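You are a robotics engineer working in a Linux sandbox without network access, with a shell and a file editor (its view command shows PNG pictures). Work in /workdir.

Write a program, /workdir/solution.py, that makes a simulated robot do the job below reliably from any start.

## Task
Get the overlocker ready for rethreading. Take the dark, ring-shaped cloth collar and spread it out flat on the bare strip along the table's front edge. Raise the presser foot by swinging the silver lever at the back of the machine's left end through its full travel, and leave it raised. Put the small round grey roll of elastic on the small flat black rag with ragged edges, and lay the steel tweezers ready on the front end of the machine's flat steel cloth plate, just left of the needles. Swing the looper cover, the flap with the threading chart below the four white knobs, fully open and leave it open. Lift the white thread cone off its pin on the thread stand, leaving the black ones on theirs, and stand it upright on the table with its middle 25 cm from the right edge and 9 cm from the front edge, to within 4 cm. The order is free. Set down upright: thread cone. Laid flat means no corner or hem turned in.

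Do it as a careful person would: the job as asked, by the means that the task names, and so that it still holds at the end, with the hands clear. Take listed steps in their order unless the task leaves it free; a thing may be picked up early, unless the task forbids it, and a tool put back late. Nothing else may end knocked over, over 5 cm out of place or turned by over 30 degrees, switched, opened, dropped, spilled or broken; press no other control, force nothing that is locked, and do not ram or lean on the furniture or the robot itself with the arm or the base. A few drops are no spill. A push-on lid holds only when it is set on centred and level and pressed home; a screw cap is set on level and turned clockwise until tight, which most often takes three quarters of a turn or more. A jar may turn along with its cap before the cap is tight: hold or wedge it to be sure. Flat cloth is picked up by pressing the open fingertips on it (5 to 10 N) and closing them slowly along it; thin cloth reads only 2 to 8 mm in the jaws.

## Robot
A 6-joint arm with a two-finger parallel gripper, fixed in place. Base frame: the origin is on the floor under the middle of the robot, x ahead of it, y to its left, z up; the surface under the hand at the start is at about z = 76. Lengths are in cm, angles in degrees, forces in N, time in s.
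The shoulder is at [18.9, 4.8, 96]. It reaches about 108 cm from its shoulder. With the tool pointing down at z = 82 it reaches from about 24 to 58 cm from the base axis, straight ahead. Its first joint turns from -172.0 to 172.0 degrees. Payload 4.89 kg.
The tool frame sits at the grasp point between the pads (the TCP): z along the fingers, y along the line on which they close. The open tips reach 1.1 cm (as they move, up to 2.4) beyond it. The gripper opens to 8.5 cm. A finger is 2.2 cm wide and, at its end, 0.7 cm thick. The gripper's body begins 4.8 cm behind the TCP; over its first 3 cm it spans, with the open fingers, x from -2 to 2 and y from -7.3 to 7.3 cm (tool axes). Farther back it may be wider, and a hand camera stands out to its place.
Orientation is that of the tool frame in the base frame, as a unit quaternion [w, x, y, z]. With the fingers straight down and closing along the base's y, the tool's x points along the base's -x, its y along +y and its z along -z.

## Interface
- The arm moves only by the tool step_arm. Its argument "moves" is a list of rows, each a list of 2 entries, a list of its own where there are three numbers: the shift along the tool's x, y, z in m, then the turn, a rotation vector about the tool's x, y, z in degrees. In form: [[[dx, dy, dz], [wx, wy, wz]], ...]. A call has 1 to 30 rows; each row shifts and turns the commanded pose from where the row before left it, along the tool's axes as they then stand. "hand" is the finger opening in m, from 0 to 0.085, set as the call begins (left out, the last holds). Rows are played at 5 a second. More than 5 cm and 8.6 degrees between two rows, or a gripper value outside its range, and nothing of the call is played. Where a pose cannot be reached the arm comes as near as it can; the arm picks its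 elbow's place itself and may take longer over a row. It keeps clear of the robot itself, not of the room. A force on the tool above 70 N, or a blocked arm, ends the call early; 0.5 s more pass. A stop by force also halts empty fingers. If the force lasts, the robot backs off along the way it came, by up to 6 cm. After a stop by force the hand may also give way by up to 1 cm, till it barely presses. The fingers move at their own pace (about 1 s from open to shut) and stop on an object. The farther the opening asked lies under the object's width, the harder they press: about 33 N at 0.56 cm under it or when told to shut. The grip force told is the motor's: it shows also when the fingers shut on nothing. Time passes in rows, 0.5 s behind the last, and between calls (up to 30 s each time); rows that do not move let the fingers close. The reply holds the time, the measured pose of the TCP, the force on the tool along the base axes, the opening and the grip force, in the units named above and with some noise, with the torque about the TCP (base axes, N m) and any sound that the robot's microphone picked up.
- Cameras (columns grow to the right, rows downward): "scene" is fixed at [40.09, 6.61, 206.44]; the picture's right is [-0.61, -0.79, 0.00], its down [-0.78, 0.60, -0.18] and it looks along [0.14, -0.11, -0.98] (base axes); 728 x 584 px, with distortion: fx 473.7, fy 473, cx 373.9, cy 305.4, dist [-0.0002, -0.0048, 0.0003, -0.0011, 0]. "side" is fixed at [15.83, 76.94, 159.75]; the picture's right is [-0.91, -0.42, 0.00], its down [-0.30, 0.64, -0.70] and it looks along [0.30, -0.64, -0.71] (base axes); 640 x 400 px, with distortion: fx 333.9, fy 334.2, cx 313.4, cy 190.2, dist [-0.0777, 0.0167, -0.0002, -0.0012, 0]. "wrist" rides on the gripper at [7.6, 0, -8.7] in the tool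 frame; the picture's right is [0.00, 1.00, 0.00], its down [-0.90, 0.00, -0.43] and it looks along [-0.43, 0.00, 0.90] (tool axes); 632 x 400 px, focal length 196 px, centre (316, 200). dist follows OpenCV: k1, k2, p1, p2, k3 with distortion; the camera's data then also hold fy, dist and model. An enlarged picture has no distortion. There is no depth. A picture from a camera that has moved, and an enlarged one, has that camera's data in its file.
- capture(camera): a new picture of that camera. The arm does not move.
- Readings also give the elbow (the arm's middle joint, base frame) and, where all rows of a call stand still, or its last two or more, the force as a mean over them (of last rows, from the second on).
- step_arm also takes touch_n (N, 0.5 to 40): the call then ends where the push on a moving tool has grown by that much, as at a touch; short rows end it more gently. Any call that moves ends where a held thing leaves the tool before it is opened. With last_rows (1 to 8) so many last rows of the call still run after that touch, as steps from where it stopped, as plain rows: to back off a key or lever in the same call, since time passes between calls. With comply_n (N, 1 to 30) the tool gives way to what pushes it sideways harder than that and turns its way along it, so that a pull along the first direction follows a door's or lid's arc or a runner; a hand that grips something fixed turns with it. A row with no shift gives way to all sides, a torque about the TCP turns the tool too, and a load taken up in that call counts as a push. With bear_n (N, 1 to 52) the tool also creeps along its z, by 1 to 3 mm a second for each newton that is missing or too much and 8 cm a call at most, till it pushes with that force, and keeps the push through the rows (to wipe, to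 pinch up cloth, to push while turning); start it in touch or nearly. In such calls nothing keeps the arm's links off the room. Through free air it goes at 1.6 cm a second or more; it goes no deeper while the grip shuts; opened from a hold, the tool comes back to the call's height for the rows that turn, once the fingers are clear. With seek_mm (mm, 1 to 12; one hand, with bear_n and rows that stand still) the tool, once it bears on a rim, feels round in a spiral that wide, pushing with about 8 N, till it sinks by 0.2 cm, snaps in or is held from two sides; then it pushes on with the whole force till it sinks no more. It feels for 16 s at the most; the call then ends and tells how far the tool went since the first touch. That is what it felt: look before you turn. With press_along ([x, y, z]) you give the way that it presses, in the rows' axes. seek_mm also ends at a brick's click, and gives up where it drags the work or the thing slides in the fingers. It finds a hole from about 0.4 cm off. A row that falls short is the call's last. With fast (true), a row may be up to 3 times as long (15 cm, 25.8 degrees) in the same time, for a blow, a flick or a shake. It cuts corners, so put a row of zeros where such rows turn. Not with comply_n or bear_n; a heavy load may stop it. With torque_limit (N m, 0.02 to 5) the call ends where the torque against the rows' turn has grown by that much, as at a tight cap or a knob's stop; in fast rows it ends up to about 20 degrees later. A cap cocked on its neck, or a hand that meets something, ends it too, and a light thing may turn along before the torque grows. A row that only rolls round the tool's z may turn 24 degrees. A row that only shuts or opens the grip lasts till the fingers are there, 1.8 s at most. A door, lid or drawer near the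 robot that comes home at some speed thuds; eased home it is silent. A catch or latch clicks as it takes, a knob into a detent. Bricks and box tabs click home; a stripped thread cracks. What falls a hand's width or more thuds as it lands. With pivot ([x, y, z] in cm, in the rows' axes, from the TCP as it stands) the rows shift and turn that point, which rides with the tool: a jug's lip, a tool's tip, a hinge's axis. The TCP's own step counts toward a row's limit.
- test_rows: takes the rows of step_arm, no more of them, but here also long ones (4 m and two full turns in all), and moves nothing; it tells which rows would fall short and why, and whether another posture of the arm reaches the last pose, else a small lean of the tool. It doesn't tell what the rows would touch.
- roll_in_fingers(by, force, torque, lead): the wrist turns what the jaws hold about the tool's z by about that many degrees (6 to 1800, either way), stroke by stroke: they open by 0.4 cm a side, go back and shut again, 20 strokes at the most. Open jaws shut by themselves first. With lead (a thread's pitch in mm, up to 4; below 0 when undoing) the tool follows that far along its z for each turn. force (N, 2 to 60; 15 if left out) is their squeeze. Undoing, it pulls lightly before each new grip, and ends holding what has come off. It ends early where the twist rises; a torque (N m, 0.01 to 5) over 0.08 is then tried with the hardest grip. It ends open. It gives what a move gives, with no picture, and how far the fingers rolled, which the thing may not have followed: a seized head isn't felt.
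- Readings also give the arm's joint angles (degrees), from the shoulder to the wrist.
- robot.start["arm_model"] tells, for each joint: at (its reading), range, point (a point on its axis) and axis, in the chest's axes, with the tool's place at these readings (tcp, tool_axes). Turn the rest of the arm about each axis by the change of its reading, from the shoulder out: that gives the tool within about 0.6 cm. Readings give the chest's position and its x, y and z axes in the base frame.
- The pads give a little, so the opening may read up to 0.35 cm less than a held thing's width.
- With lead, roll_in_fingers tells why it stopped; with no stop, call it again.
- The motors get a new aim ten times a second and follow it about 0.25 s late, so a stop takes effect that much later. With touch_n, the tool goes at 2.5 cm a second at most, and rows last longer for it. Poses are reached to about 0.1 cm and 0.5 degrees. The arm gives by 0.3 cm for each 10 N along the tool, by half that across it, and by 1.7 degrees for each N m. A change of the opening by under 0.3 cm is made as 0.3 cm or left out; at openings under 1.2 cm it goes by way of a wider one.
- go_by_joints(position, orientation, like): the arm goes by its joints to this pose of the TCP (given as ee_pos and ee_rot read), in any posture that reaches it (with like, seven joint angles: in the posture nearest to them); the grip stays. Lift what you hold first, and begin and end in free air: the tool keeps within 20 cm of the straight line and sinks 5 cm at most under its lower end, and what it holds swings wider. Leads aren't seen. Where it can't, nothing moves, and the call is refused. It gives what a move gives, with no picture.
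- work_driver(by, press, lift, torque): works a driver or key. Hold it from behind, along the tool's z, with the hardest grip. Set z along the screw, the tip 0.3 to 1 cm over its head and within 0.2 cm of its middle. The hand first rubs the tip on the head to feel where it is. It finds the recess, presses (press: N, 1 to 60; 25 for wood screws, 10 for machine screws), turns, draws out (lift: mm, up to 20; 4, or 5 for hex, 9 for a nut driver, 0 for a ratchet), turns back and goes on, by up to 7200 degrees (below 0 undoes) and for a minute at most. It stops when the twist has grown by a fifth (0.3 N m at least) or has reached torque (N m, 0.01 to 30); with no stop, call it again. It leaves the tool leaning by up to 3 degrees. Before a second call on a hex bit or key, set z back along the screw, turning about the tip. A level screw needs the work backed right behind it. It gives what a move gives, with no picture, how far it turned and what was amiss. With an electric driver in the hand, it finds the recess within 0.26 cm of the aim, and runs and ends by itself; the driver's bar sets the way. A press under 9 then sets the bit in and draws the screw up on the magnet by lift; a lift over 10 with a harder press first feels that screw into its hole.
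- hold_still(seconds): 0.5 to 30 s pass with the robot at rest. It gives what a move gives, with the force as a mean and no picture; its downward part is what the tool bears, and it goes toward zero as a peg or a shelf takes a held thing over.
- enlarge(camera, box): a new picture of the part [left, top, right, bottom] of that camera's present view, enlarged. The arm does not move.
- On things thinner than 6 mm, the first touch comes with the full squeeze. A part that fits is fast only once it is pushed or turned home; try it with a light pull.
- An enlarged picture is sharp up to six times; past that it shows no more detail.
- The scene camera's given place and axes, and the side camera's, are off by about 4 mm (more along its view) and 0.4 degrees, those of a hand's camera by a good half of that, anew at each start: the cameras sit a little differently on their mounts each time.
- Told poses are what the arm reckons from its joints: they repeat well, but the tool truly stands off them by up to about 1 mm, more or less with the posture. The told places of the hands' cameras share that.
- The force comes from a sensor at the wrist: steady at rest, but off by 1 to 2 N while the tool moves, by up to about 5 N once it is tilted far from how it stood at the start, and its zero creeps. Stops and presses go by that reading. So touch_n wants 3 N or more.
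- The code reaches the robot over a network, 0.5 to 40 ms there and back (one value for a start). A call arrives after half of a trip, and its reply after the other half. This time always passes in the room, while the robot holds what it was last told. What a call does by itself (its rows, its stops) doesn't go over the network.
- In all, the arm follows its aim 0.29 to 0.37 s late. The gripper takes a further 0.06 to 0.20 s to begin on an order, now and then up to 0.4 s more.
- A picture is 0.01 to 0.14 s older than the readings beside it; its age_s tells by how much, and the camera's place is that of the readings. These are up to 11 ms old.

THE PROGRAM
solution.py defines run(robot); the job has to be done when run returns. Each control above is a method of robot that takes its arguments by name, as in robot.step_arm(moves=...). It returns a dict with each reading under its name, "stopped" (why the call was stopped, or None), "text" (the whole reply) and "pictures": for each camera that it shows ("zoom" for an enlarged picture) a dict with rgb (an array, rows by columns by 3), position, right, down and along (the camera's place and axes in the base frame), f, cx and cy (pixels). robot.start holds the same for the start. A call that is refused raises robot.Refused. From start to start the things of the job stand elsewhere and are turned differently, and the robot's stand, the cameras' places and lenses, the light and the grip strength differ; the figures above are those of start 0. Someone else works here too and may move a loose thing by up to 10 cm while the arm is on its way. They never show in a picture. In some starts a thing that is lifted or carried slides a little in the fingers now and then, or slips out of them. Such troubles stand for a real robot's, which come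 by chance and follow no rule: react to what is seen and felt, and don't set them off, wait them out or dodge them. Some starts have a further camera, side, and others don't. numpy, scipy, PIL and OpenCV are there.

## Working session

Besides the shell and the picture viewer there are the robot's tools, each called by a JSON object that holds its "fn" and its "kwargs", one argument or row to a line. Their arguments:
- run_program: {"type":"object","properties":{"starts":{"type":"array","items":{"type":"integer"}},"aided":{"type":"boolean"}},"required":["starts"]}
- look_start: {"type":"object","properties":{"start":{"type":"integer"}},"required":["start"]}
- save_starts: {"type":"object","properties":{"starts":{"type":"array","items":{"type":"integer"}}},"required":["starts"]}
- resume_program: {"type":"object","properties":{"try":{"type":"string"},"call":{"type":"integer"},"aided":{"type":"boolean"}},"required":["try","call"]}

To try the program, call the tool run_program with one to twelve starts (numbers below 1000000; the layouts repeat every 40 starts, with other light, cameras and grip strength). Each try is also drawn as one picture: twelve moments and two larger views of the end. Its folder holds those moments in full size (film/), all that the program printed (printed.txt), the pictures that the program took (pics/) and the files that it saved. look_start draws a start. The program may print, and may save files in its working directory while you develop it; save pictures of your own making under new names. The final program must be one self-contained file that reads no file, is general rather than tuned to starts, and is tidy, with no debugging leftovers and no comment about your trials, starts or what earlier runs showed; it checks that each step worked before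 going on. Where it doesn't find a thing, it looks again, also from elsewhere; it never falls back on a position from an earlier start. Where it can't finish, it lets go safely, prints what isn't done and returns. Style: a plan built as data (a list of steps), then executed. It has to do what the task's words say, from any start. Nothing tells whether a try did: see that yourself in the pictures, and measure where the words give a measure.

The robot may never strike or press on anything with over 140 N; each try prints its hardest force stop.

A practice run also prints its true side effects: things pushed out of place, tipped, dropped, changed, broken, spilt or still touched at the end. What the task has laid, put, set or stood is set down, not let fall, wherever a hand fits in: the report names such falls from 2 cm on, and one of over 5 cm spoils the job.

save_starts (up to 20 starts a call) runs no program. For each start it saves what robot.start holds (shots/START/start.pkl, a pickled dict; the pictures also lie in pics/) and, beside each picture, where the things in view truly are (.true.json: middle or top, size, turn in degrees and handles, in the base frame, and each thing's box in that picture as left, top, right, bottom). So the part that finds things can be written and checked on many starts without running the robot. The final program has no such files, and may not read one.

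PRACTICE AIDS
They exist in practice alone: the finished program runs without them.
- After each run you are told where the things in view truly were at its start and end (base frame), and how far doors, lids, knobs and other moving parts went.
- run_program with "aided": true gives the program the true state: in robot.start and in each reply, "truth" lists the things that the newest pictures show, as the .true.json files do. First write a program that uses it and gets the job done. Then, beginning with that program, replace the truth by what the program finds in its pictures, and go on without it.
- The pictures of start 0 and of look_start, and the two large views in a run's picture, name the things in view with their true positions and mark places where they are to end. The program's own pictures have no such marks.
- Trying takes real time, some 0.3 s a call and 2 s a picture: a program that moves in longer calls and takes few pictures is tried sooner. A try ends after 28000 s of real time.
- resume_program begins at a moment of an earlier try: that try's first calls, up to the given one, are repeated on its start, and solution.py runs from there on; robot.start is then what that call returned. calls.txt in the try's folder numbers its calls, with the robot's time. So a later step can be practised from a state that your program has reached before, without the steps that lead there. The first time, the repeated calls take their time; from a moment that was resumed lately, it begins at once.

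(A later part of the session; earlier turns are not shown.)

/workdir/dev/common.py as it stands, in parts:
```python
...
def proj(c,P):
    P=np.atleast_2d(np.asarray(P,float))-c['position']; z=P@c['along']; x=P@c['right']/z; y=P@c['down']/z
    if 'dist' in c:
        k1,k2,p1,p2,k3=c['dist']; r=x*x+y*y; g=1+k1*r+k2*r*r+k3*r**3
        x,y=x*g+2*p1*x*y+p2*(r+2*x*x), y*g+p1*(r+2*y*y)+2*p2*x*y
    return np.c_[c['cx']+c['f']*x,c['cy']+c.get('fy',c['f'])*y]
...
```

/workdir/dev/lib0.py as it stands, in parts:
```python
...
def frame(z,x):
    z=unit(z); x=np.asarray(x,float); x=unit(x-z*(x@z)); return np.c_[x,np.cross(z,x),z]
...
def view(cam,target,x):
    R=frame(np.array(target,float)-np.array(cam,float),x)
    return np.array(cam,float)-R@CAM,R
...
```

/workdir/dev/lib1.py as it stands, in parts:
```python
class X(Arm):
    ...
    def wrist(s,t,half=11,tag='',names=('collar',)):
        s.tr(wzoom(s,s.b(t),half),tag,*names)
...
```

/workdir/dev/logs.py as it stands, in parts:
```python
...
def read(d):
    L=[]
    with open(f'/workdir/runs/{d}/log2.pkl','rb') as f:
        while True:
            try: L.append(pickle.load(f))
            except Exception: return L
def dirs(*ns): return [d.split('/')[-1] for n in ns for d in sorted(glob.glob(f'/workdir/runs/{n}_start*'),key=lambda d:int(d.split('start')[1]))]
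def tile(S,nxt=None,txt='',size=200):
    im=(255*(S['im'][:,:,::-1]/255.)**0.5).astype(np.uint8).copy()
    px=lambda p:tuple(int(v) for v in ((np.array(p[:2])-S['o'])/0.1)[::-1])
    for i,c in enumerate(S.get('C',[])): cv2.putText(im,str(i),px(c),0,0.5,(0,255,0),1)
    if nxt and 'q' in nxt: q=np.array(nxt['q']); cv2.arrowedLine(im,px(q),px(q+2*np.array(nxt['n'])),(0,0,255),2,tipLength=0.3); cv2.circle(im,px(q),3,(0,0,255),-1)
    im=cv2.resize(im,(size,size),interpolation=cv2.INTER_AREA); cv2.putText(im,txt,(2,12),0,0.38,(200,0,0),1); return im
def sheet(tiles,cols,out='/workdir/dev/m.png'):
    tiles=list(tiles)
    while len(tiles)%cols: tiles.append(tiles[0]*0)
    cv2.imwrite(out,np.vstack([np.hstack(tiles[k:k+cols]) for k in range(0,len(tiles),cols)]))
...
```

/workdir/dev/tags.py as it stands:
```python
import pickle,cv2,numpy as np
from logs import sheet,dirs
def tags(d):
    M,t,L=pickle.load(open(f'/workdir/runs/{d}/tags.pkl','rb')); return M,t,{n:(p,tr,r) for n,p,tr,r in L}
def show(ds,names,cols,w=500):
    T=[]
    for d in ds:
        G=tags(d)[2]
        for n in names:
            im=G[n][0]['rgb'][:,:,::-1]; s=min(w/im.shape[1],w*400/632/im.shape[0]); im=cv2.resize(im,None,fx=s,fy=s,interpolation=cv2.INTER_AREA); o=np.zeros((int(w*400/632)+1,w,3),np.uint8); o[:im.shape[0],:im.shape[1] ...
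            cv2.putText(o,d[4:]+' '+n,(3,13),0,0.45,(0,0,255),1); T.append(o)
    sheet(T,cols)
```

View /workdir/dev/m.png

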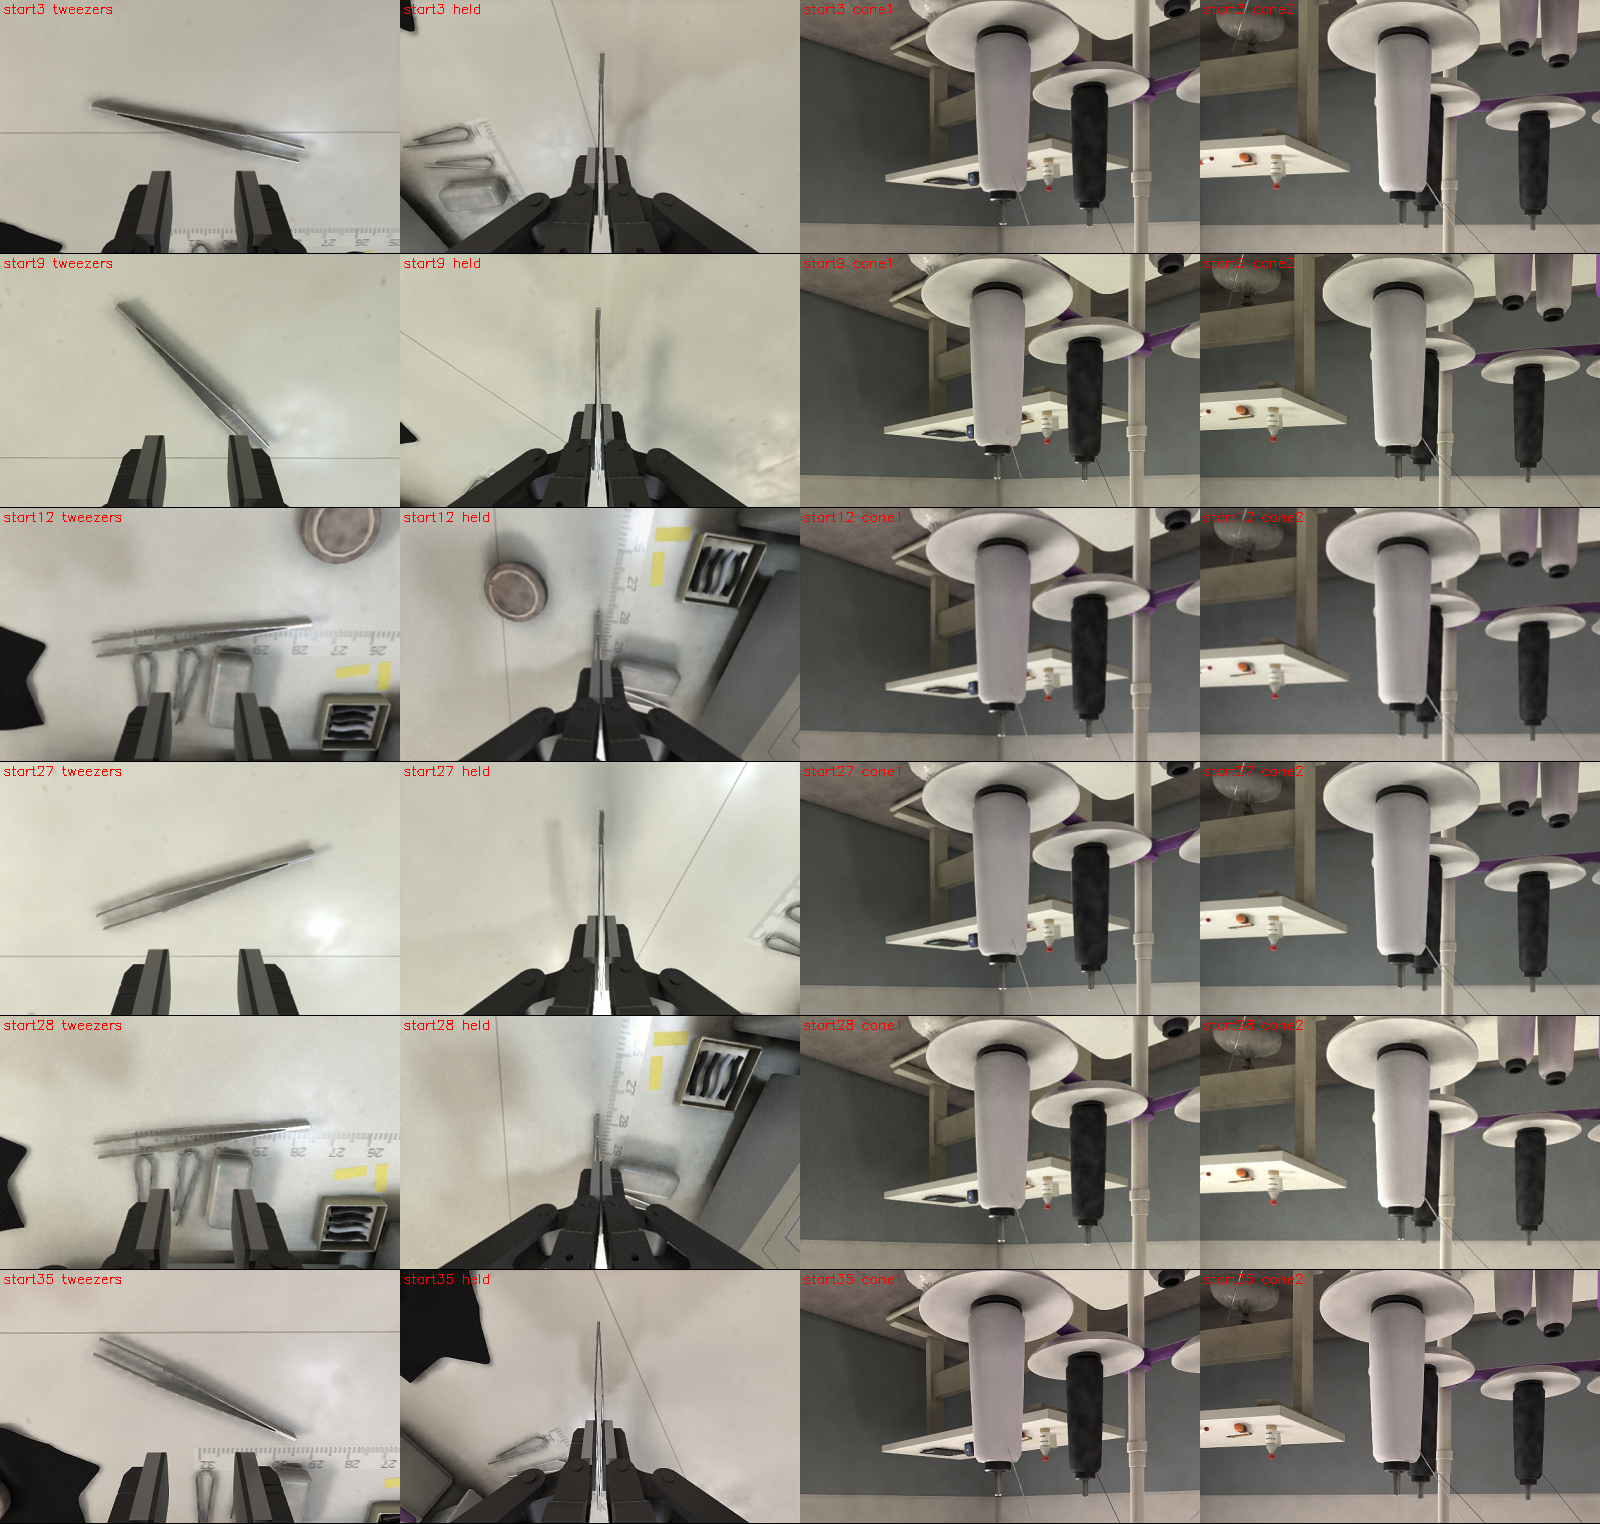

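```bash
cd /workdir/dev; cat > t_cone0.py <<'E'
from common import *
from tags import *
T=[]
for d in dirs('021')[:2]:
    M,t,G=tags(d)
    for n,az in (('cone1',-45),('cone2',-15)):
        p=G[n][0]; a=np.radians(az); r=np.array([np.sin(a),-np.cos(a),0]); s=np.arange(-7,7,0.025); z=np.arange(108,89,-0.025)
        P=np.array([78.2,-57.4,0])+s[None,:,None]*r+z[:,None,None]*np.array([0,0,1.])
        uv=proj(p,P.reshape(-1,3)@M.T+t).reshape(*P.shape[:2],2).astype(np.float32); im=cv2.remap(p['rgb'][:,:,::-1].copy(),uv,None,cv2.INTER_LINEAR)
        for k in range(90,108): im[int((108-k)/0.025),::5]=(0,0,255); cv2.putText(im,str(k),(0,int((108-k)/0.025)),0,0.4,(0,0,255))
        for k in range(-6,7): im[::5,int((k+7)/0.025)]=(0,0,255)
        T.append(im[:,60:-60] if T else im[:,:-120])
sheet(T,4)
E
python t_cone0.py
```

```text
(no output)
```

View /workdir/dev/m.png

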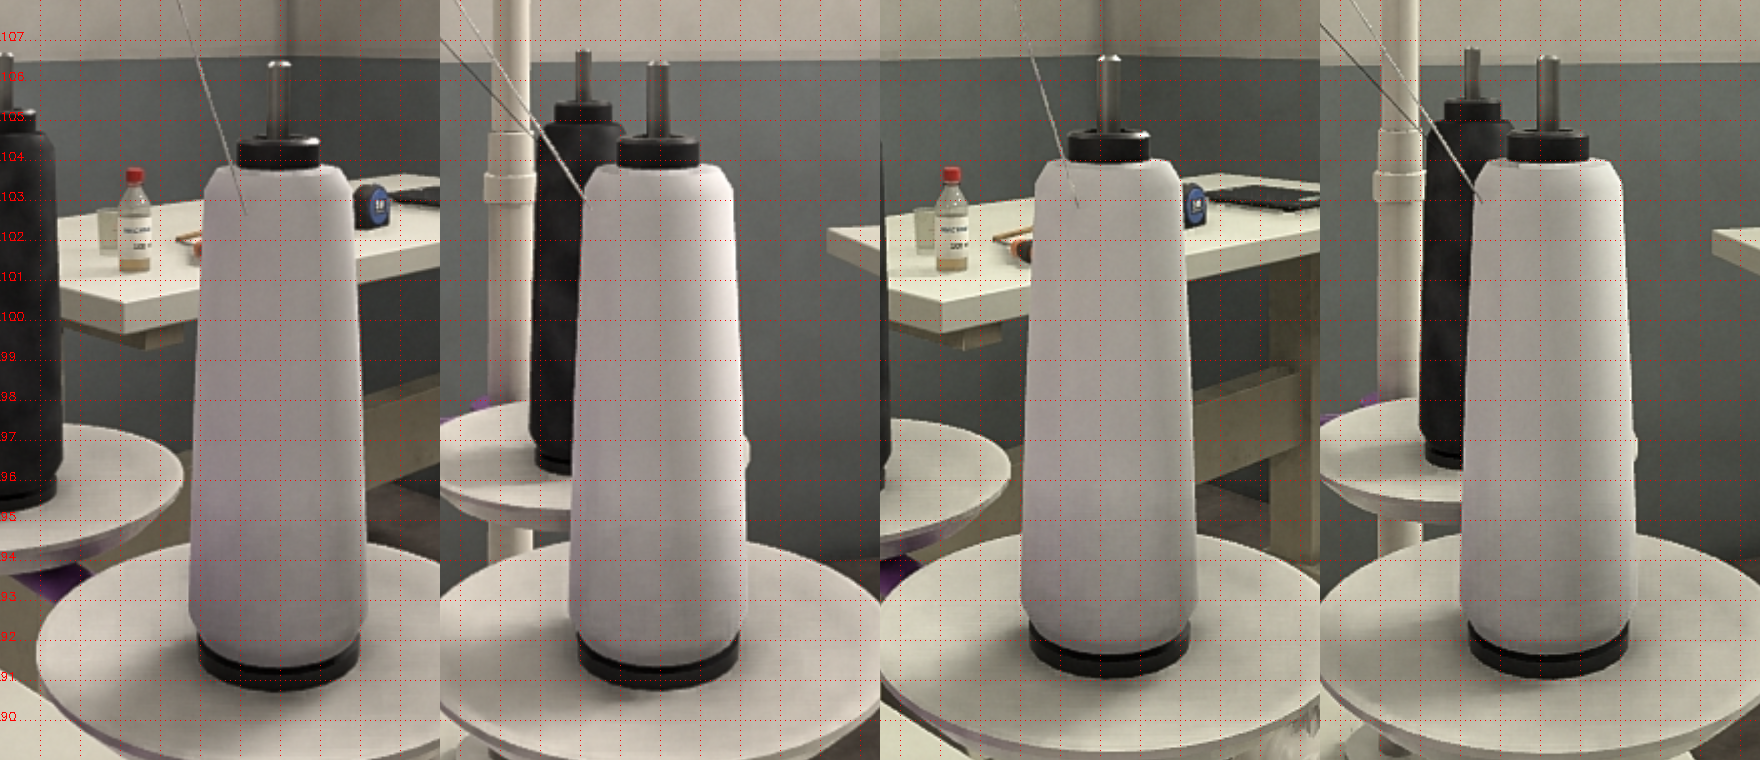

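```bash
mkdir -p /workdir/dev/src; cd /workdir/dev/src; cat > 10_head.py <<'E'
"""Gets an overlocker ready for rethreading.

Lengths are in cm and angles in degrees. The work frame stands on the table top under the middle of the
machine's row of knobs: x points into the table, y to the left and z up.
"""
from collections import namedtuple

import cv2
import numpy as np
from scipy import ndimage, optimize
from scipy.spatial.transform import Rotation

TABLE_HEIGHT = 76.0
UP = np.array([0.0, 0.0, 1.0])

# The gripper and its camera, in the tool frame.
CAMERA_PLACE = np.array([7.6, 0.0, -8.7])
CAMERA_AXES = np.array([[0.0, 1.0, 0.0], [-0.9015, 0.0, -0.4327], [-0.4327, 0.0, 0.9015]])
FULL_OPENING = 8.5

# The build of the machine, in the work frame.
KNOB_HEIGHT, KNOB_PITCH = 17.65, 3.2
PLATE_HEIGHT, PLATE_FRONT, PLATE_MIDDLE = 6.5, -2.5, np.array([2.0, 17.7, 6.5])
LEVER_PIVOT, LEVER_TRAVEL = np.array([19.1, 15.7, 19.0]), 40.0
COVER_HINGE, COVER_TRAVEL = np.array([2.4, -2.1, 1.7]), 80.0

# The sizes of the loose things.
ROLL_RADIUS, ROLL_HEIGHT = 2.0, 1.2
TWEEZERS_LENGTH, TWEEZERS_HEIGHT = 13.7, 0.8
CONE_RADIUS, CONE_HEIGHT = 2.05, 12.8


class Trouble(Exception):
    """An attempt at a step went wrong."""


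# ---------------------------------------------------------------------------------------------- geometry

def vec(*values):
    return np.array(values, float)


def unit(v):
    return np.asarray(v, float) / np.linalg.norm(v)


def heading(azimuth):
    """The level unit vector (or vectors) of an azimuth."""
    a = np.radians(azimuth)
    return np.stack([np.cos(a), np.sin(a), np.zeros_like(a)], -1)


def azimuth_of(v):
    return float(np.degrees(np.arctan2(v[1], v[0])))


def turn_about(axis, angle):
    return Rotation.from_rotvec(unit(axis) * np.radians(angle)).as_matrix()


def tool_axes(z, x):
    z = unit(z)
    x = unit(x - z * (x @ z))
    return np.c_[x, np.cross(z, x), z]


def lean(azimuth, tilt):
    """The fingers tilted from straight down toward an azimuth, closing level, with the camera behind them."""
    ahead, t = heading(azimuth), np.radians(tilt)
    return tool_axes(ahead * np.sin(t) - UP * np.cos(t), -ahead * np.cos(t) - UP * np.sin(t))


def upright(closing):
    """The fingers straight down, closing along a level direction, with the least turn of the wrist."""
    return lean((azimuth_of(closing) + 180) % 180 - 90, 0)


def tip_reach(opening):
    """How far the fingertips stand beyond the grasp point."""
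    return float(np.interp(opening, [0, 2, 3.5, 5, 7, 8.5], [2.4, 2.38, 2.3, 2.1, 1.65, 1.1]))


def grid(centre, half_x, half_y, step, z):
    """Points of a level rectangle, indexed by x and then by y."""
    x, y = np.meshgrid(np.arange(-half_x, half_x + step / 2, step), np.arange(-half_y, half_y + step / 2, step),
                       indexing="ij")
    return np.dstack([x + centre[0], y + centre[1], np.full(x.shape, float(z))])


def disc(diameter):
    return cv2.getStructuringElement(cv2.MORPH_ELLIPSE, (int(diameter) | 1,) * 2)


def peak(score):
    return np.unravel_index(np.nanargmax(score), score.shape)


def polish(score, start, steps):
    """The arguments near a start for which a score is highest, and that score."""
    simplex = np.asarray(start, float) + np.vstack([np.zeros(len(steps)), np.diag(steps)])
    best = optimize.minimize(lambda v: -score(v), simplex[0], method="Nelder-Mead",
                             options=dict(initial_simplex=simplex, xatol=0.01, fatol=1e-4))
    return best.x, -best.fun


class Frame:
    """A level frame, given in the robot's base frame."""

    def __init__(self, origin, azimuth=0.0):
        self.origin, self.azimuth, self.axes = np.asarray(origin, float), azimuth, turn_about(UP, azimuth)

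    def from_base(self, point):
        return (np.asarray(point, float) - self.origin) @ self.axes

    def to_base(self, point):
        return self.axes @ point + self.origin

    def child(self, origin, azimuth):
        return Frame(self.to_base(origin), self.azimuth + azimuth)


DOWN = lean(0, 0)

E
cat > 20_view.py <<'E'

# ---------------------------------------------------------------------------------------------- pictures

class View:
    """A picture with its camera's place and axes in a frame."""

    def __init__(self, picture, frame, offset=(0.0, 0.0, 0.0), lowest=np.inf):
        axes = np.array([picture["right"], picture["down"], picture["along"]], float)
        self.eye = frame.from_base(np.asarray(picture["position"], float) + np.asarray(offset) @ axes)
        self.axes = axes @ frame.axes
        self.focal = vec(picture["f"], picture.get("fy", picture["f"]))
        self.centre = vec(picture["cx"], picture["cy"])
        self.distortion = picture.get("dist")
        self.lowest = lowest
        self.rgb = np.asarray(picture["rgb"], np.float32)
        self.tone = np.log(self.rgb.mean(2) + 10)

    def sample(self, points, image=None):
        """What the picture (its log brightness by default) shows at points; NaN where they are out of view."""
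        local = (np.asarray(points, float) - self.eye) @ self.axes.T
        depth = np.maximum(local[..., 2], 1e-3)
        x, y = local[..., 0] / depth, local[..., 1] / depth
        hidden = y > self.lowest
        if self.distortion is not None:
            k1, k2, p1, p2, k3 = self.distortion
            r = x * x + y * y
            gain = 1 + k1 * r + k2 * r * r + k3 * r ** 3
            hidden |= r > 2
            x, y = (x * gain + 2 * p1 * x * y + p2 * (r + 2 * x * x),
                    y * gain + p1 * (r + 2 * y * y) + 2 * p2 * x * y)
        u, v = np.where(hidden, -9, self.centre[0] + self.focal[0] * x), self.centre[1] + self.focal[1] * y
        image = self.tone if image is None else image
        return ndimage.map_coordinates(image, [v.ravel(), u.ravel()], order=1, cval=np.nan).reshape(u.shape)

    def ray(self, u, v):
        return unit(np.append((vec(u, v) - self.centre) / self.focal, 1) @ self.axes)

    def at_height(self, u, v, z):
        ray = self.ray(u, v)
        return self.eye + ray * (z - self.eye[2]) / ray[2]


def crossing(eyes, rays):
    """The point nearest to some rays."""
    across = [np.eye(3) - np.outer(ray, ray) for ray in rays]
    return np.linalg.solve(sum(across), sum(m @ eye for m, eye in zip(across, eyes)))


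def camera_offset(picture):
    """How far the wrist camera stands off its told place (right, down, along), from the open fingertips."""
    gap_depth, edge_depth, edge_slope = 12.3, 11.7, 0.158
    xs, ys = np.arange(-0.5, 0.5, 0.001), np.arange(0.02, 0.36, 0.001)
    u, v = np.meshgrid(picture["cx"] + picture["f"] * xs, picture["cy"] + picture["f"] * ys)
    grey = ndimage.map_coordinates(picture["rgb"].mean(2), [v, u], order=1, mode="nearest")
    dark = cv2.morphologyEx((grey < 0.65 * np.median(grey[:100])).astype(np.uint8), cv2.MORPH_OPEN, np.ones((15, 15)))
    inner, top = [], []
    for side in (1, -1):
        finger = dark[:, ::side][:, :300]
        row = np.argmax(finger.sum(1) > 30)
        columns = np.flatnonzero(finger[row:row + 140].sum(0) > 10)
        if not len(columns):
            return None
        inner.append(xs[::side][columns[-1]])
        top.append(ys[row])
    depth = FULL_OPENING / (inner[1] - inner[0])
    along = gap_depth - depth
    offset = vec(-np.mean(inner) * depth, edge_slope * edge_depth - np.mean(top) * (edge_depth - along), along)
    return offset if abs(top[0] - top[1]) < 0.015 and np.all(np.abs(offset) < [1.0, 1.0, 1.8]) else None


def find_table(view):
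    """The table's azimuth and the distances of its front and right edge in a view; None for an edge not seen."""
    step = 0.25
    points = grid((30, -10), 80, 120, step, 0)
    tone = cv2.GaussianBlur(view.sample(points, np.log(view.rgb.min(2) + 8)), (0, 0), 1.2)
    gx, gy = (np.nan_to_num(g) / step for g in np.gradient(tone))
    strength = np.hypot(gx, gy)
    edge = strength > 0.15
    points, weight, facing = points[edge], np.minimum(strength[edge], 0.5), np.degrees(np.arctan2(gy, gx))[edge]
    bins = np.arange(-130, 130, 0.1)
    places = bins[:-1] + 0.05

    def longest_edge(azimuth, allowed, among=True):
        chosen = (np.cos(np.radians(facing - azimuth)) > 0.97) & among
        lengths = np.histogram(points[chosen] @ heading(azimuth), bins, weights=weight[chosen])[0]
        lengths = ndimage.gaussian_filter1d(lengths, 3) * allowed * step * step / 0.05
        return lengths.max(), azimuth, places[lengths.argmax()]

    near = (places > 8) & (places < 45)
    azimuth = max(longest_edge(a, near) for a in np.arange(-80.0, 80.0))[1]
    length, azimuth, front = max(longest_edge(azimuth + a, near) for a in np.arange(-1, 1, 0.05))
    depth = points @ heading(azimuth) - front
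    side_length, _, right = longest_edge(azimuth + 90, places < -10, (depth > 1) & (depth < 45))
    return azimuth, front if length > 30 else None, right if side_length > 18 else None


def find_knobs(view):
    """The rays to the brass dots of the four knobs, from right to left, or None."""
    rgb = cv2.GaussianBlur(view.rgb, (0, 0), 1.0)
    warmth = np.log((rgb[..., 0] + 10) / (rgb[..., 2] + 10))
    warmth = cv2.morphologyEx(warmth, cv2.MORPH_TOPHAT, disc(25))
    count, _, stats, centres = cv2.connectedComponentsWithStats((warmth > 0.3).astype(np.uint8))
    pixels = [centres[i] for i in range(1, count) if 12 < stats[i, 4] < 400 and stats[i, 2:4].max() < 28]
    places = np.array([view.at_height(*pixel, KNOB_HEIGHT) for pixel in pixels])
    rows = []
    for first in places:
        for last in places:
            if last[1] - first[1] > 7 and abs(np.linalg.norm(last - first) - 3 * KNOB_PITCH) < 0.8:
                misses = np.linalg.norm(np.linspace(first, last, 4)[:, None] - places, axis=2)
                rows.append((misses.min(1).max(), tuple(misses.argmin(1))))
    if not rows or min(rows)[0] > 0.25:
        return None
    return [view.ray(*pixels[i]) for i in min(rows)[1]]


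def dark_patches(view, points, level=0.45):
    """Masks of the dark patches among a grid of points, the largest first."""
    grey = view.sample(points, view.rgb.mean(2))
    if np.isnan(grey).all():
        return []
    labels, count = ndimage.label(grey < level * np.nanpercentile(grey, 75))
    sizes = np.bincount(labels.ravel())[1:]
    return [labels == i + 1 for i in np.argsort(-sizes)[:min(count, 6)]]


def is_cut_off(mask, view, points):
    """Whether a patch runs out of the grid or out of the view."""
    seen = ndimage.binary_erosion(~np.isnan(view.sample(points)), iterations=2)
    return bool((mask & ~seen).any())


def find_rag(view, centre, half):
    """The middle of a small black patch that lies free on the table, or None."""
    step = 0.2
    points = grid(centre, half, 1.5 * half, step, 0.2)
    for mask in dark_patches(view, points):
        whole = ndimage.binary_fill_holes(cv2.morphologyEx(mask.astype(np.uint8), cv2.MORPH_CLOSE, disc(5)))
        inside = ndimage.distance_transform_edt(whole) * step
        solid = (whole.sum() - mask.sum()) * step ** 2 < 22
        if 60 < whole.sum() * step ** 2 < 220 and inside.max() > 3 and solid and not is_cut_off(mask, view, points):
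            return points[inside > 0.8 * inside.max()].mean(0) * [1, 1, 0]
    return None


def find_roll(view, centre, half, floor=0.0):
    """The place of the roll, known by its rim and the pale ring on its top, or None."""
    spokes = heading(np.arange(0.0, 360.0, 15.0))

    def likeness(places):
        hub, ring, top, beyond = (view.sample(places[..., None, :] + spokes * r) for r in (1.0, 1.36, 1.72, 2.5))
        pale = np.clip(ring - np.maximum(hub, top), -0.1, 0.12) / 0.12
        rim = np.clip(np.abs(beyond - top), 0, 0.25) / 0.25
        return np.nan_to_num(pale * rim, nan=-0.3).mean(-1)

    points = grid(centre, half, 1.5 * half, 0.15, floor + ROLL_HEIGHT)
    place, score = polish(lambda v: likeness(vec(*v, floor + ROLL_HEIGHT)), points[peak(likeness(points))][:2], [0.1, 0.1])
    return vec(*place, floor) if score > 0.4 else None


def find_tweezers(view, centre, half, floor=0.0, azimuths=np.arange(0.0, 180.0, 2.0)):
    """The middle of the tweezers and the direction from there to their heel, or None."""
    step, z = 0.1, floor + TWEEZERS_HEIGHT / 2
    points = grid(centre, 1.5 * half, 1.5 * half, step, z)
    tone = view.sample(points)
    seen = ~np.isnan(tone)
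    tone = cv2.GaussianBlur(tone[tuple(ndimage.distance_transform_edt(~seen, return_indices=True)[1])], (0, 0), 0.7)
    dark = np.clip(cv2.morphologyEx(tone, cv2.MORPH_BLACKHAT, disc(2.2 / step)) - 0.04, 0, 0.25) / 0.25 * seen
    dark = dark.astype(np.float32)
    size, length = len(dark), round(TWEEZERS_LENGTH / step)
    guesses = []
    for azimuth in azimuths:
        spin = cv2.getRotationMatrix2D((size // 2, size // 2), -azimuth, 1)
        band = cv2.blur(cv2.warpAffine(dark, spin, (size, size)), (7, 1))
        ridge = band - np.minimum(np.roll(band, 13, 1), np.roll(band, -13, 1))
        part = cv2.blur(ridge, (1, length // 5))
        parts = np.array([np.roll(part, k * (length // 5), 0) for k in range(-3, 4)])
        score = (parts[1:-1].mean(0) + parts[1:-1].min(0) - np.abs(parts[0]) / 2 - np.abs(parts[-1]) / 2) / 2
        i, j = peak(score)
        column, row = cv2.invertAffineTransform(spin) @ vec(j, i, 1)
        guesses.append((score[i, j], points[0, 0, 0] + row * step, points[0, 0, 1] + column * step, azimuth))

    stations = np.linspace(-0.485, 0.485, 40)[:, None] * TWEEZERS_LENGTH
    spread = 0.32 - 0.036 * stations

    def likeness(pose):
        middle, along, across = vec(*pose[:2], z), heading(pose[2]), heading(pose[2] + 90)

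        def darkness(ahead, aside):
            index = (middle + ahead * along + aside * across - points[0, 0])[:, :2] / step
            return ndimage.map_coordinates(dark, index.T, order=1)

        blades = np.mean([darkness(stations, side * spread + nudge) for side in (1, -1) for nudge in (-0.1, 0.1)])
        flanks = np.mean([darkness(stations, side * (spread + 0.6)) for side in (1, -1)])
        ends = np.mean([darkness(stations[k] * np.linspace(1.04, 1.2, 8)[:, None], side * spread[k])
                        for k in (0, -1) for side in (1, -1)])
        return blades - 0.6 * flanks - 0.25 * ends

    ridge_score, x, y, azimuth = max(guesses)
    pose, score = max((polish(likeness, [x, y, azimuth + flip], [0.3, 0.3, 2]) for flip in (0, 180)), key=lambda r: r[1])
    if ridge_score < 0.2 or score < 0.3:
        return None
    return vec(*pose[:2], floor), heading(pose[2])


def cone_likeness(view, feet, axis=UP):
    """How well a pale cone with a black foot ring fits a view, for places of its foot."""
    feet = np.asarray(feet, float)[..., None, :]
    toward = view.eye - feet
    toward = toward - (toward @ axis)[..., None] * axis
    toward /= np.linalg.norm(toward, axis=-1, keepdims=True)
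    aside = np.cross(axis, toward)

    def tone(height, radius, angles):
        a = np.radians(angles)[:, None]
        return view.sample(feet + axis * height + radius * (toward * np.cos(a) + aside * np.sin(a)))

    def contrast(bright, dark):
        return np.nan_to_num(np.clip(bright - dark, -0.3, 0.9) / 0.9).mean(-1)

    front, sides = np.linspace(-65, 65, 7), vec(-90, 90)
    ring = tone(0.3, CONE_RADIUS, front)
    body = np.min([tone(h, 2.1, front / 2) for h in (2.5, 4.0, 5.5)], axis=0)
    return (contrast(tone(1.0, 2.2, front), ring) + contrast(tone(-0.35, CONE_RADIUS, front), ring)
            + contrast(tone(0.2, CONE_RADIUS + 0.3, sides), tone(0.25, CONE_RADIUS, sides * 0.75))
            + contrast(body, ring)) / 4


def find_cone(views, centre, half, heights):
    """The foot of the upright pale cone as seen in some views, or None."""
    def likeness(feet):
        return np.min([cone_likeness(view, feet) for view in views], axis=0)

    feet = np.array([grid(centre, half, half, 0.3, z) for z in heights])
    foot, score = polish(lambda v: np.mean([cone_likeness(view, v) for view in views]), feet[peak(likeness(feet))],
                         [0.2, 0.2, 0.1])
    return foot if likeness(foot) > 0.6 else None

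E
cd ..; cat > vis.py <<'E'
import glob
exec(open('/workdir/dev/src/10_head.py').read()+open('/workdir/dev/src/20_view.py').read())
def mframe(M,t): return Frame(M@np.array([64,-24.7,76.])+t,np.degrees(np.arctan2(M[1,0],M[0,0])))
E
cat > t_vis.py <<'E'
from vis import *
from tags import *
import time
np.set_printoptions(precision=2,suppress=True)
for d in dirs('021'):
    M,t,G=tags(d); F=mframe(M,t); off=camera_offset(G['fingers'][0]); V=lambda n,low=0.07:View(G[n][0],F,off,low)
    tr=lambda n,name:[x for x in G[n][1] if x['name']==name][0]
    print(d,'off',off)
    v=[V('front'),V('front2')]; R=[find_knobs(x) for x in v]; P=np.array([crossing([x.eye for x in v],r) for r in zip(*R)])
    print('  knobs',P.mean(0),'yaw %.2f'%(azimuth_of(P[-1]-P[0])-90),'len %.2f'%np.linalg.norm(P[-1]-P[0]),end=' ')
    t0=time.time(); print('rag',find_rag(V('rag',0.15),(-4,-22),9),end=' ')
    for n in ('top','roll'):
        c=F.from_base(tr(n,'elastic roll')['centre']); r=find_roll(V(n),(-14,-3) if n=='top' else c,12 if n=='top' else 5); print(n,None if r is None else (r-c)[:2],end=' ')
    print(find_roll(V('rag2'),(-4,-22),6,0.2),'%.1f'%(time.time()-t0))
    for n in ('top','tweezers'):
        T=tr(n,'tweezers'); c=F.from_base(T['centre']); r=find_tweezers(V(n),(-14,-3) if n=='top' else c,12 if n=='top' else 8)
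        print('  tw',n,None if r is None else ((r[0]-c)[:2],round((azimuth_of(r[1])-T['yaw']+F.azimuth+90)%360-90,1)),end=' ')
    r=find_tweezers(V('plate2'),PLATE_MIDDLE,8,6.5,np.arange(30,76,2.)); print('plate',r and (r[0],round(azimuth_of(r[1]))),'%.1f'%(time.time()-t0))
    r=find_cone([V('cone1'),V('cone2')],(12,-30),12,[15.5,16,16.5]); print('  cone',None if r is None else r-[14.2,-32.7,16],'%.1f'%(time.time()-t0),end=' ')
    r=find_cone([V('cone6')],(-33,-20.3),5,[0]); c=F.from_base(tr('cone6','part-used thread cone')['centre']) if any('part-used' in x['name'] for x in G['cone6'][1]) else 0; print(None if r is None else r-c)
E
python t_vis.py
```

```text
021_start3 off [-0.05  0.11 -0.09]
  knobs [-0.26  0.01 17.6 ] yaw -0.03 len 9.64 rag None top None roll None None 1.0
  tw top (array([0.  , 0.05]), np.float64(179.5))   tw tweezers (array([-0.04, -0.07]), np.float64(179.0)) plate (array([ 1.49, 17.91,  6.5 ]), -119) 1.8
  cone [ 0.09 -0.01  0.02] 2.1 [-0.04 -0.05 -6.32]
021_start9 off [ 0.13 -0.08 -0.42]
  knobs [-0.32 -0.01 17.6 ] yaw -0.10 len 9.59 rag None top None roll None None 0.7
  tw top (array([-0.08,  0.18]), np.float64(177.8))   tw tweezers (array([-1.33, -0.95]), np.float64(180.5)) plate (array([ 1.56, 17.68,  6.5 ]), -119) 1.3
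  cone [-0.08 -0.03  0.08] 1.6 None
021_start12 off [-0.02 -0.15  0.05]
  knobs [-0.24 -0.02 17.66] yaw -0.12 len 9.61 rag None top [ 0.12 -0.09] roll None None 0.7
  tw top (array([-0.35, -0.04]), np.float64(180.5))   tw tweezers (array([-0.41,  0.03]), np.float64(180.3)) plate (array([ 2.3 , 12.33,  6.5 ]), -155) 1.7
  cone [ 0.11 -0.03  0.02] 2.2 [ 0.48  0.56 -7.32]
021_start27 off [-0.08 -0.2   0.72]
  knobs [-0.31  0.   17.65] yaw -0.13 len 9.62 rag None top None roll None None 0.9
  tw top (array([-0.49,  0.45]), np.float64(181.0))   tw tweezers (array([-0.53, -0.05]), np.float64(181.7)) plate (array([ 1.51, 17.67,  6.5 ]), -119) 1.7
  cone [-0.04 -0.    0.  ] 2.1 [ 0.01 -0.02 -6.43]
021_start28 off [-0.03  0.26 -0.33]
  knobs [-0.3  -0.   17.77] yaw -0.57 len 9.60 rag None top [-0.09  0.05] roll None None 0.6
  tw top (array([-0.31, -0.18]), np.float64(180.2))   tw tweezers (array([-0.35, -0.05]), np.float64(180.1)) plate (array([ 2.15, 12.12,  6.5 ]), -154) 1.2
  cone [-0.03  0.03  0.09] 1.4 [ 0.09  0.15 -6.5 ]
021_start35 off [ 0.07 -0.04  0.24]
  knobs [-0.2  -0.14 17.56] yaw -0.30 len 9.65 rag None top None roll None None 0.6
  tw top (array([-0.36,  0.65]), np.float64(180.8))   tw tweezers (array([-0.27,  0.61]), np.float64(181.1)) plate (array([ 1.89, 18.65,  6.5 ]), 61) 1.2
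  cone [-0.18 -0.19 -0.15] 1.5 None
```

```bash
cd /workdir/dev; sed -i 's/np.array(\[64,-24.7,76.\])/np.array([63.72,-24.7,76.])/' vis.py; cat > t_vis2.py <<'E'
from vis import *
from tags import *
np.set_printoptions(precision=2,suppress=True,linewidth=200)
T=[]
for d in dirs('021'):
    M,t,G=tags(d); F=mframe(M,t); off=camera_offset(G['fingers'][0]); V=lambda n,low=0.07:View(G[n][0],F,off,low)
    tr=lambda n,name:[x for x in G[n][1] if x['name']==name][0]
    for n in ('roll','top','rag2'):
        try: c=F.from_base(tr(n,'elastic roll')['centre'])
        except IndexError: c=vec(0,0,0)
        v=V(n,9); P=grid(c,3,3,0.03,c[2]+0.6); im=np.dstack([np.nan_to_num(v.sample(P,v.rgb[...,k])) for k in (2,1,0)]).astype(np.uint8).copy()
        for r in (1.36,2.0): cv2.circle(im,(100,100),int(r/0.03),(0,0,255),1)
        T.append(im)
        if d[-2:]=='28': print(n,np.array([np.mean(v.sample(c+[0,0,.6]+heading(np.arange(0,360.,10))*r)) for r in np.arange(0.8,2.8,0.1)]))
    tw=tr('tweezers','tweezers'); c=F.from_base(tw['centre']); a=tw['yaw']-F.azimuth; v=V('tweezers',9)
    s,w=np.meshgrid(np.arange(-9,9,0.03),np.arange(-3,3.01,0.03)); P=c+s[...,None]*heading(a)+w[...,None]*heading(a+90)
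    im=np.dstack([np.nan_to_num(v.sample(P,v.rgb[...,k])) for k in (2,1,0)]).astype(np.uint8).copy(); im[100,::4]=(0,0,255)
    for k in (-6.85,0,6.85): im[::4,int((k+9)/0.03)]=(0,0,255)
    T+=[im[:,:200],im[:,200:400],im[:,400:600]]
T=[cv2.resize(x[:200,:200],(200,200)) for x in T]
sheet(T,6)
E
python t_vis2.py
```

```text
roll [4.9  4.88 4.87 4.86 4.85 4.81 5.03 5.16 4.96 4.83 4.85 4.81 4.85 5.03 5.07 5.12 5.15 5.18 5.2  5.22]
top [4.99 4.98 4.96 4.95 4.94 5.01 5.11 5.13 5.08 4.97 4.92 4.88 5.02 5.11 5.13 5.17 5.2  5.24 5.26 5.3 ]
rag2 [4.93 4.92 4.92 4.9  4.88 5.   5.08 4.95 5.06 4.94 4.86 4.73 4.16 3.63 3.41 3.34 3.26 3.22 3.25 3.3 ]
```

View /workdir/dev/m.png

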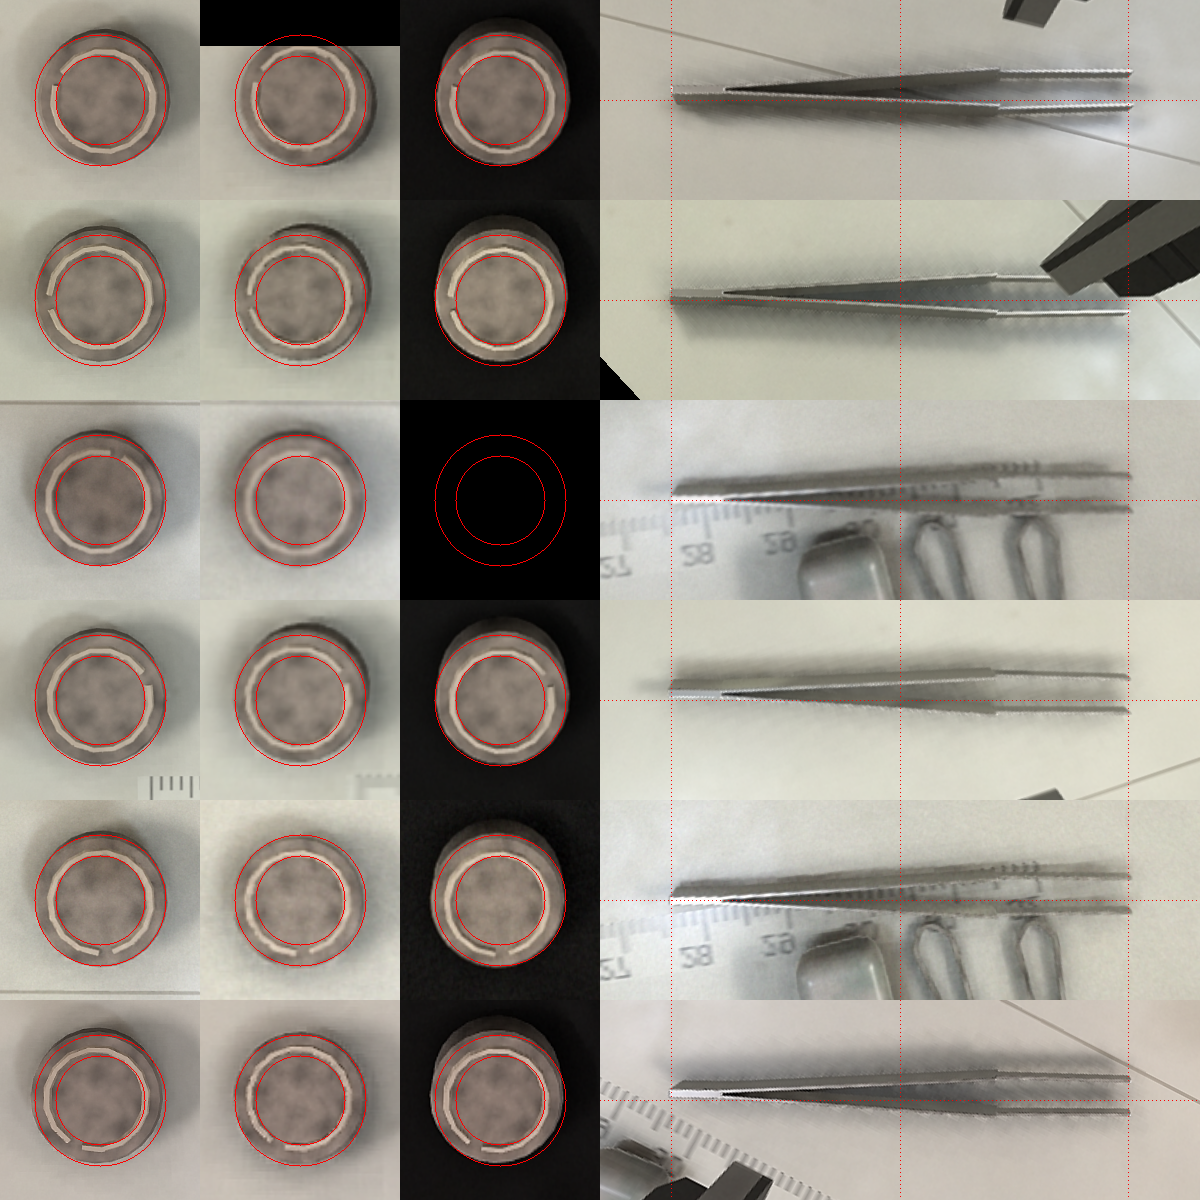

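```bash
cd /workdir/dev; python - <<'E'
import re
p='src/20_view.py'; s=open(p).read()
s=s.replace("for r in (1.0, 1.36, 1.72, 2.5))","for r in (1.15, 1.5, 1.82, 2.5))")
s=s.replace("spread = 0.32 - 0.036 * stations","spread = np.interp(stations, [-6.85, -3.0, 5.4], [0.52, 0.55, 0.1])")
open(p,'w').write(s)
p='src/10_head.py'; s=open(p).read()
s=s.replace("6.5, -2.5, np.array([2.0, 17.7, 6.5])","6.5, -2.2, np.array([2.3, 18.0, 6.5])").replace("[19.1, 15.7, 19.0]","[19.4, 15.7, 19.0]").replace("[2.4, -2.1, 1.7]","[2.7, -2.1, 1.7]")
open(p,'w').write(s)
E
sed -i 's/14.2,-32.7/14.48,-32.7/' t_vis.py; python t_vis.py | grep -E "knobs|tw "; cat > t_flat.py <<'E'
from logs import *
from scipy import ndimage
A=[]
for d in dirs('019','020'):
    try: L=read(d)
    except Exception: continue
    top=np.percentile([S['area'] for a,S in L if S['err']<1] or [0],75)
    for a,S in L:
        m=S['m'].astype(bool); w=ndimage.binary_fill_holes(m); S['hole']=(w.sum()-m.sum())*0.01; S['d_']=d; A.append(S)
    print(d,len(L),round(top))
A=[S for S in A if S['hole']>12]; A.sort(key=lambda S:-(S['area']+S['hole']))
print(len(A))
sheet([tile(S,txt='e%.1f a%.0f h%.0f z%.1f %s'%(S['err'],S['area'],S['hole'],S['top']-76,S['d_'][-2:]),size=170) for S in A[:77]],11)
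E
python t_flat.py
```

```text
  knobs [ 0.02  0.01 17.6 ] yaw -0.03 len 9.64 rag None top [-0.06  0.13] roll [0.06 0.16] None 0.7
  tw top (array([0.03, 0.03]), np.float64(179.8))   tw tweezers (array([-0.01, -0.05]), np.float64(178.9)) plate (array([ 1.78, 17.96,  6.5 ]), -119) 1.6
  knobs [-0.04 -0.01 17.6 ] yaw -0.10 len 9.59 rag None top [-0.06 -0.01] roll [-0.09  0.04] None 0.5
  tw top (array([-0.03,  0.07]), np.float64(179.0))   tw tweezers (array([-1.31, -0.96]), np.float64(179.0)) plate (array([ 1.78, 17.7 ,  6.5 ]), -119) 1.0
  knobs [ 0.04 -0.02 17.66] yaw -0.12 len 9.61 rag None top [ 0.03 -0.14] roll [ 0.04 -0.1 ] None 0.7
  tw top (array([-0.34, -0.05]), np.float64(180.6))   tw tweezers (array([-0.39,  0.02]), np.float64(180.3)) plate (array([ 2.46, 12.26,  6.5 ]), -155) 1.5
  knobs [-0.03  0.   17.65] yaw -0.13 len 9.62 rag None top [-0.02 -0.03] roll [-0.05 -0.02] None 0.8
  tw top (array([-0.44,  0.39]), np.float64(181.3))   tw tweezers (array([-0.49, -0.13]), np.float64(182.0)) plate (array([ 1.77, 17.7 ,  6.5 ]), -119) 1.5
  knobs [-0.02 -0.   17.77] yaw -0.57 len 9.60 rag None top [ 0.01 -0.11] roll [0.01 0.05] None 0.5
  tw top (array([-0.27, -0.22]), np.float64(180.3))   tw tweezers (array([-0.34, -0.09]), np.float64(180.3)) plate (array([ 2.69, 12.38,  6.5 ]), -155) 1.3
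  knobs [ 0.08 -0.14 17.56] yaw -0.30 len 9.65 rag None top [-0.03  0.04] roll [-0.03 -0.11] None 0.7
  tw top (array([-0.32,  0.71]), np.float64(180.8))   tw tweezers (array([-0.39,  0.36]), np.float64(181.4)) plate (array([ 1.77, 17.93,  6.5 ]), 61) 1.5
020_start8 71 133
020_start10 71 134
020_start13 71 132
020_start27 71 143
020_start28 71 0
020_start29 71 137
102
```

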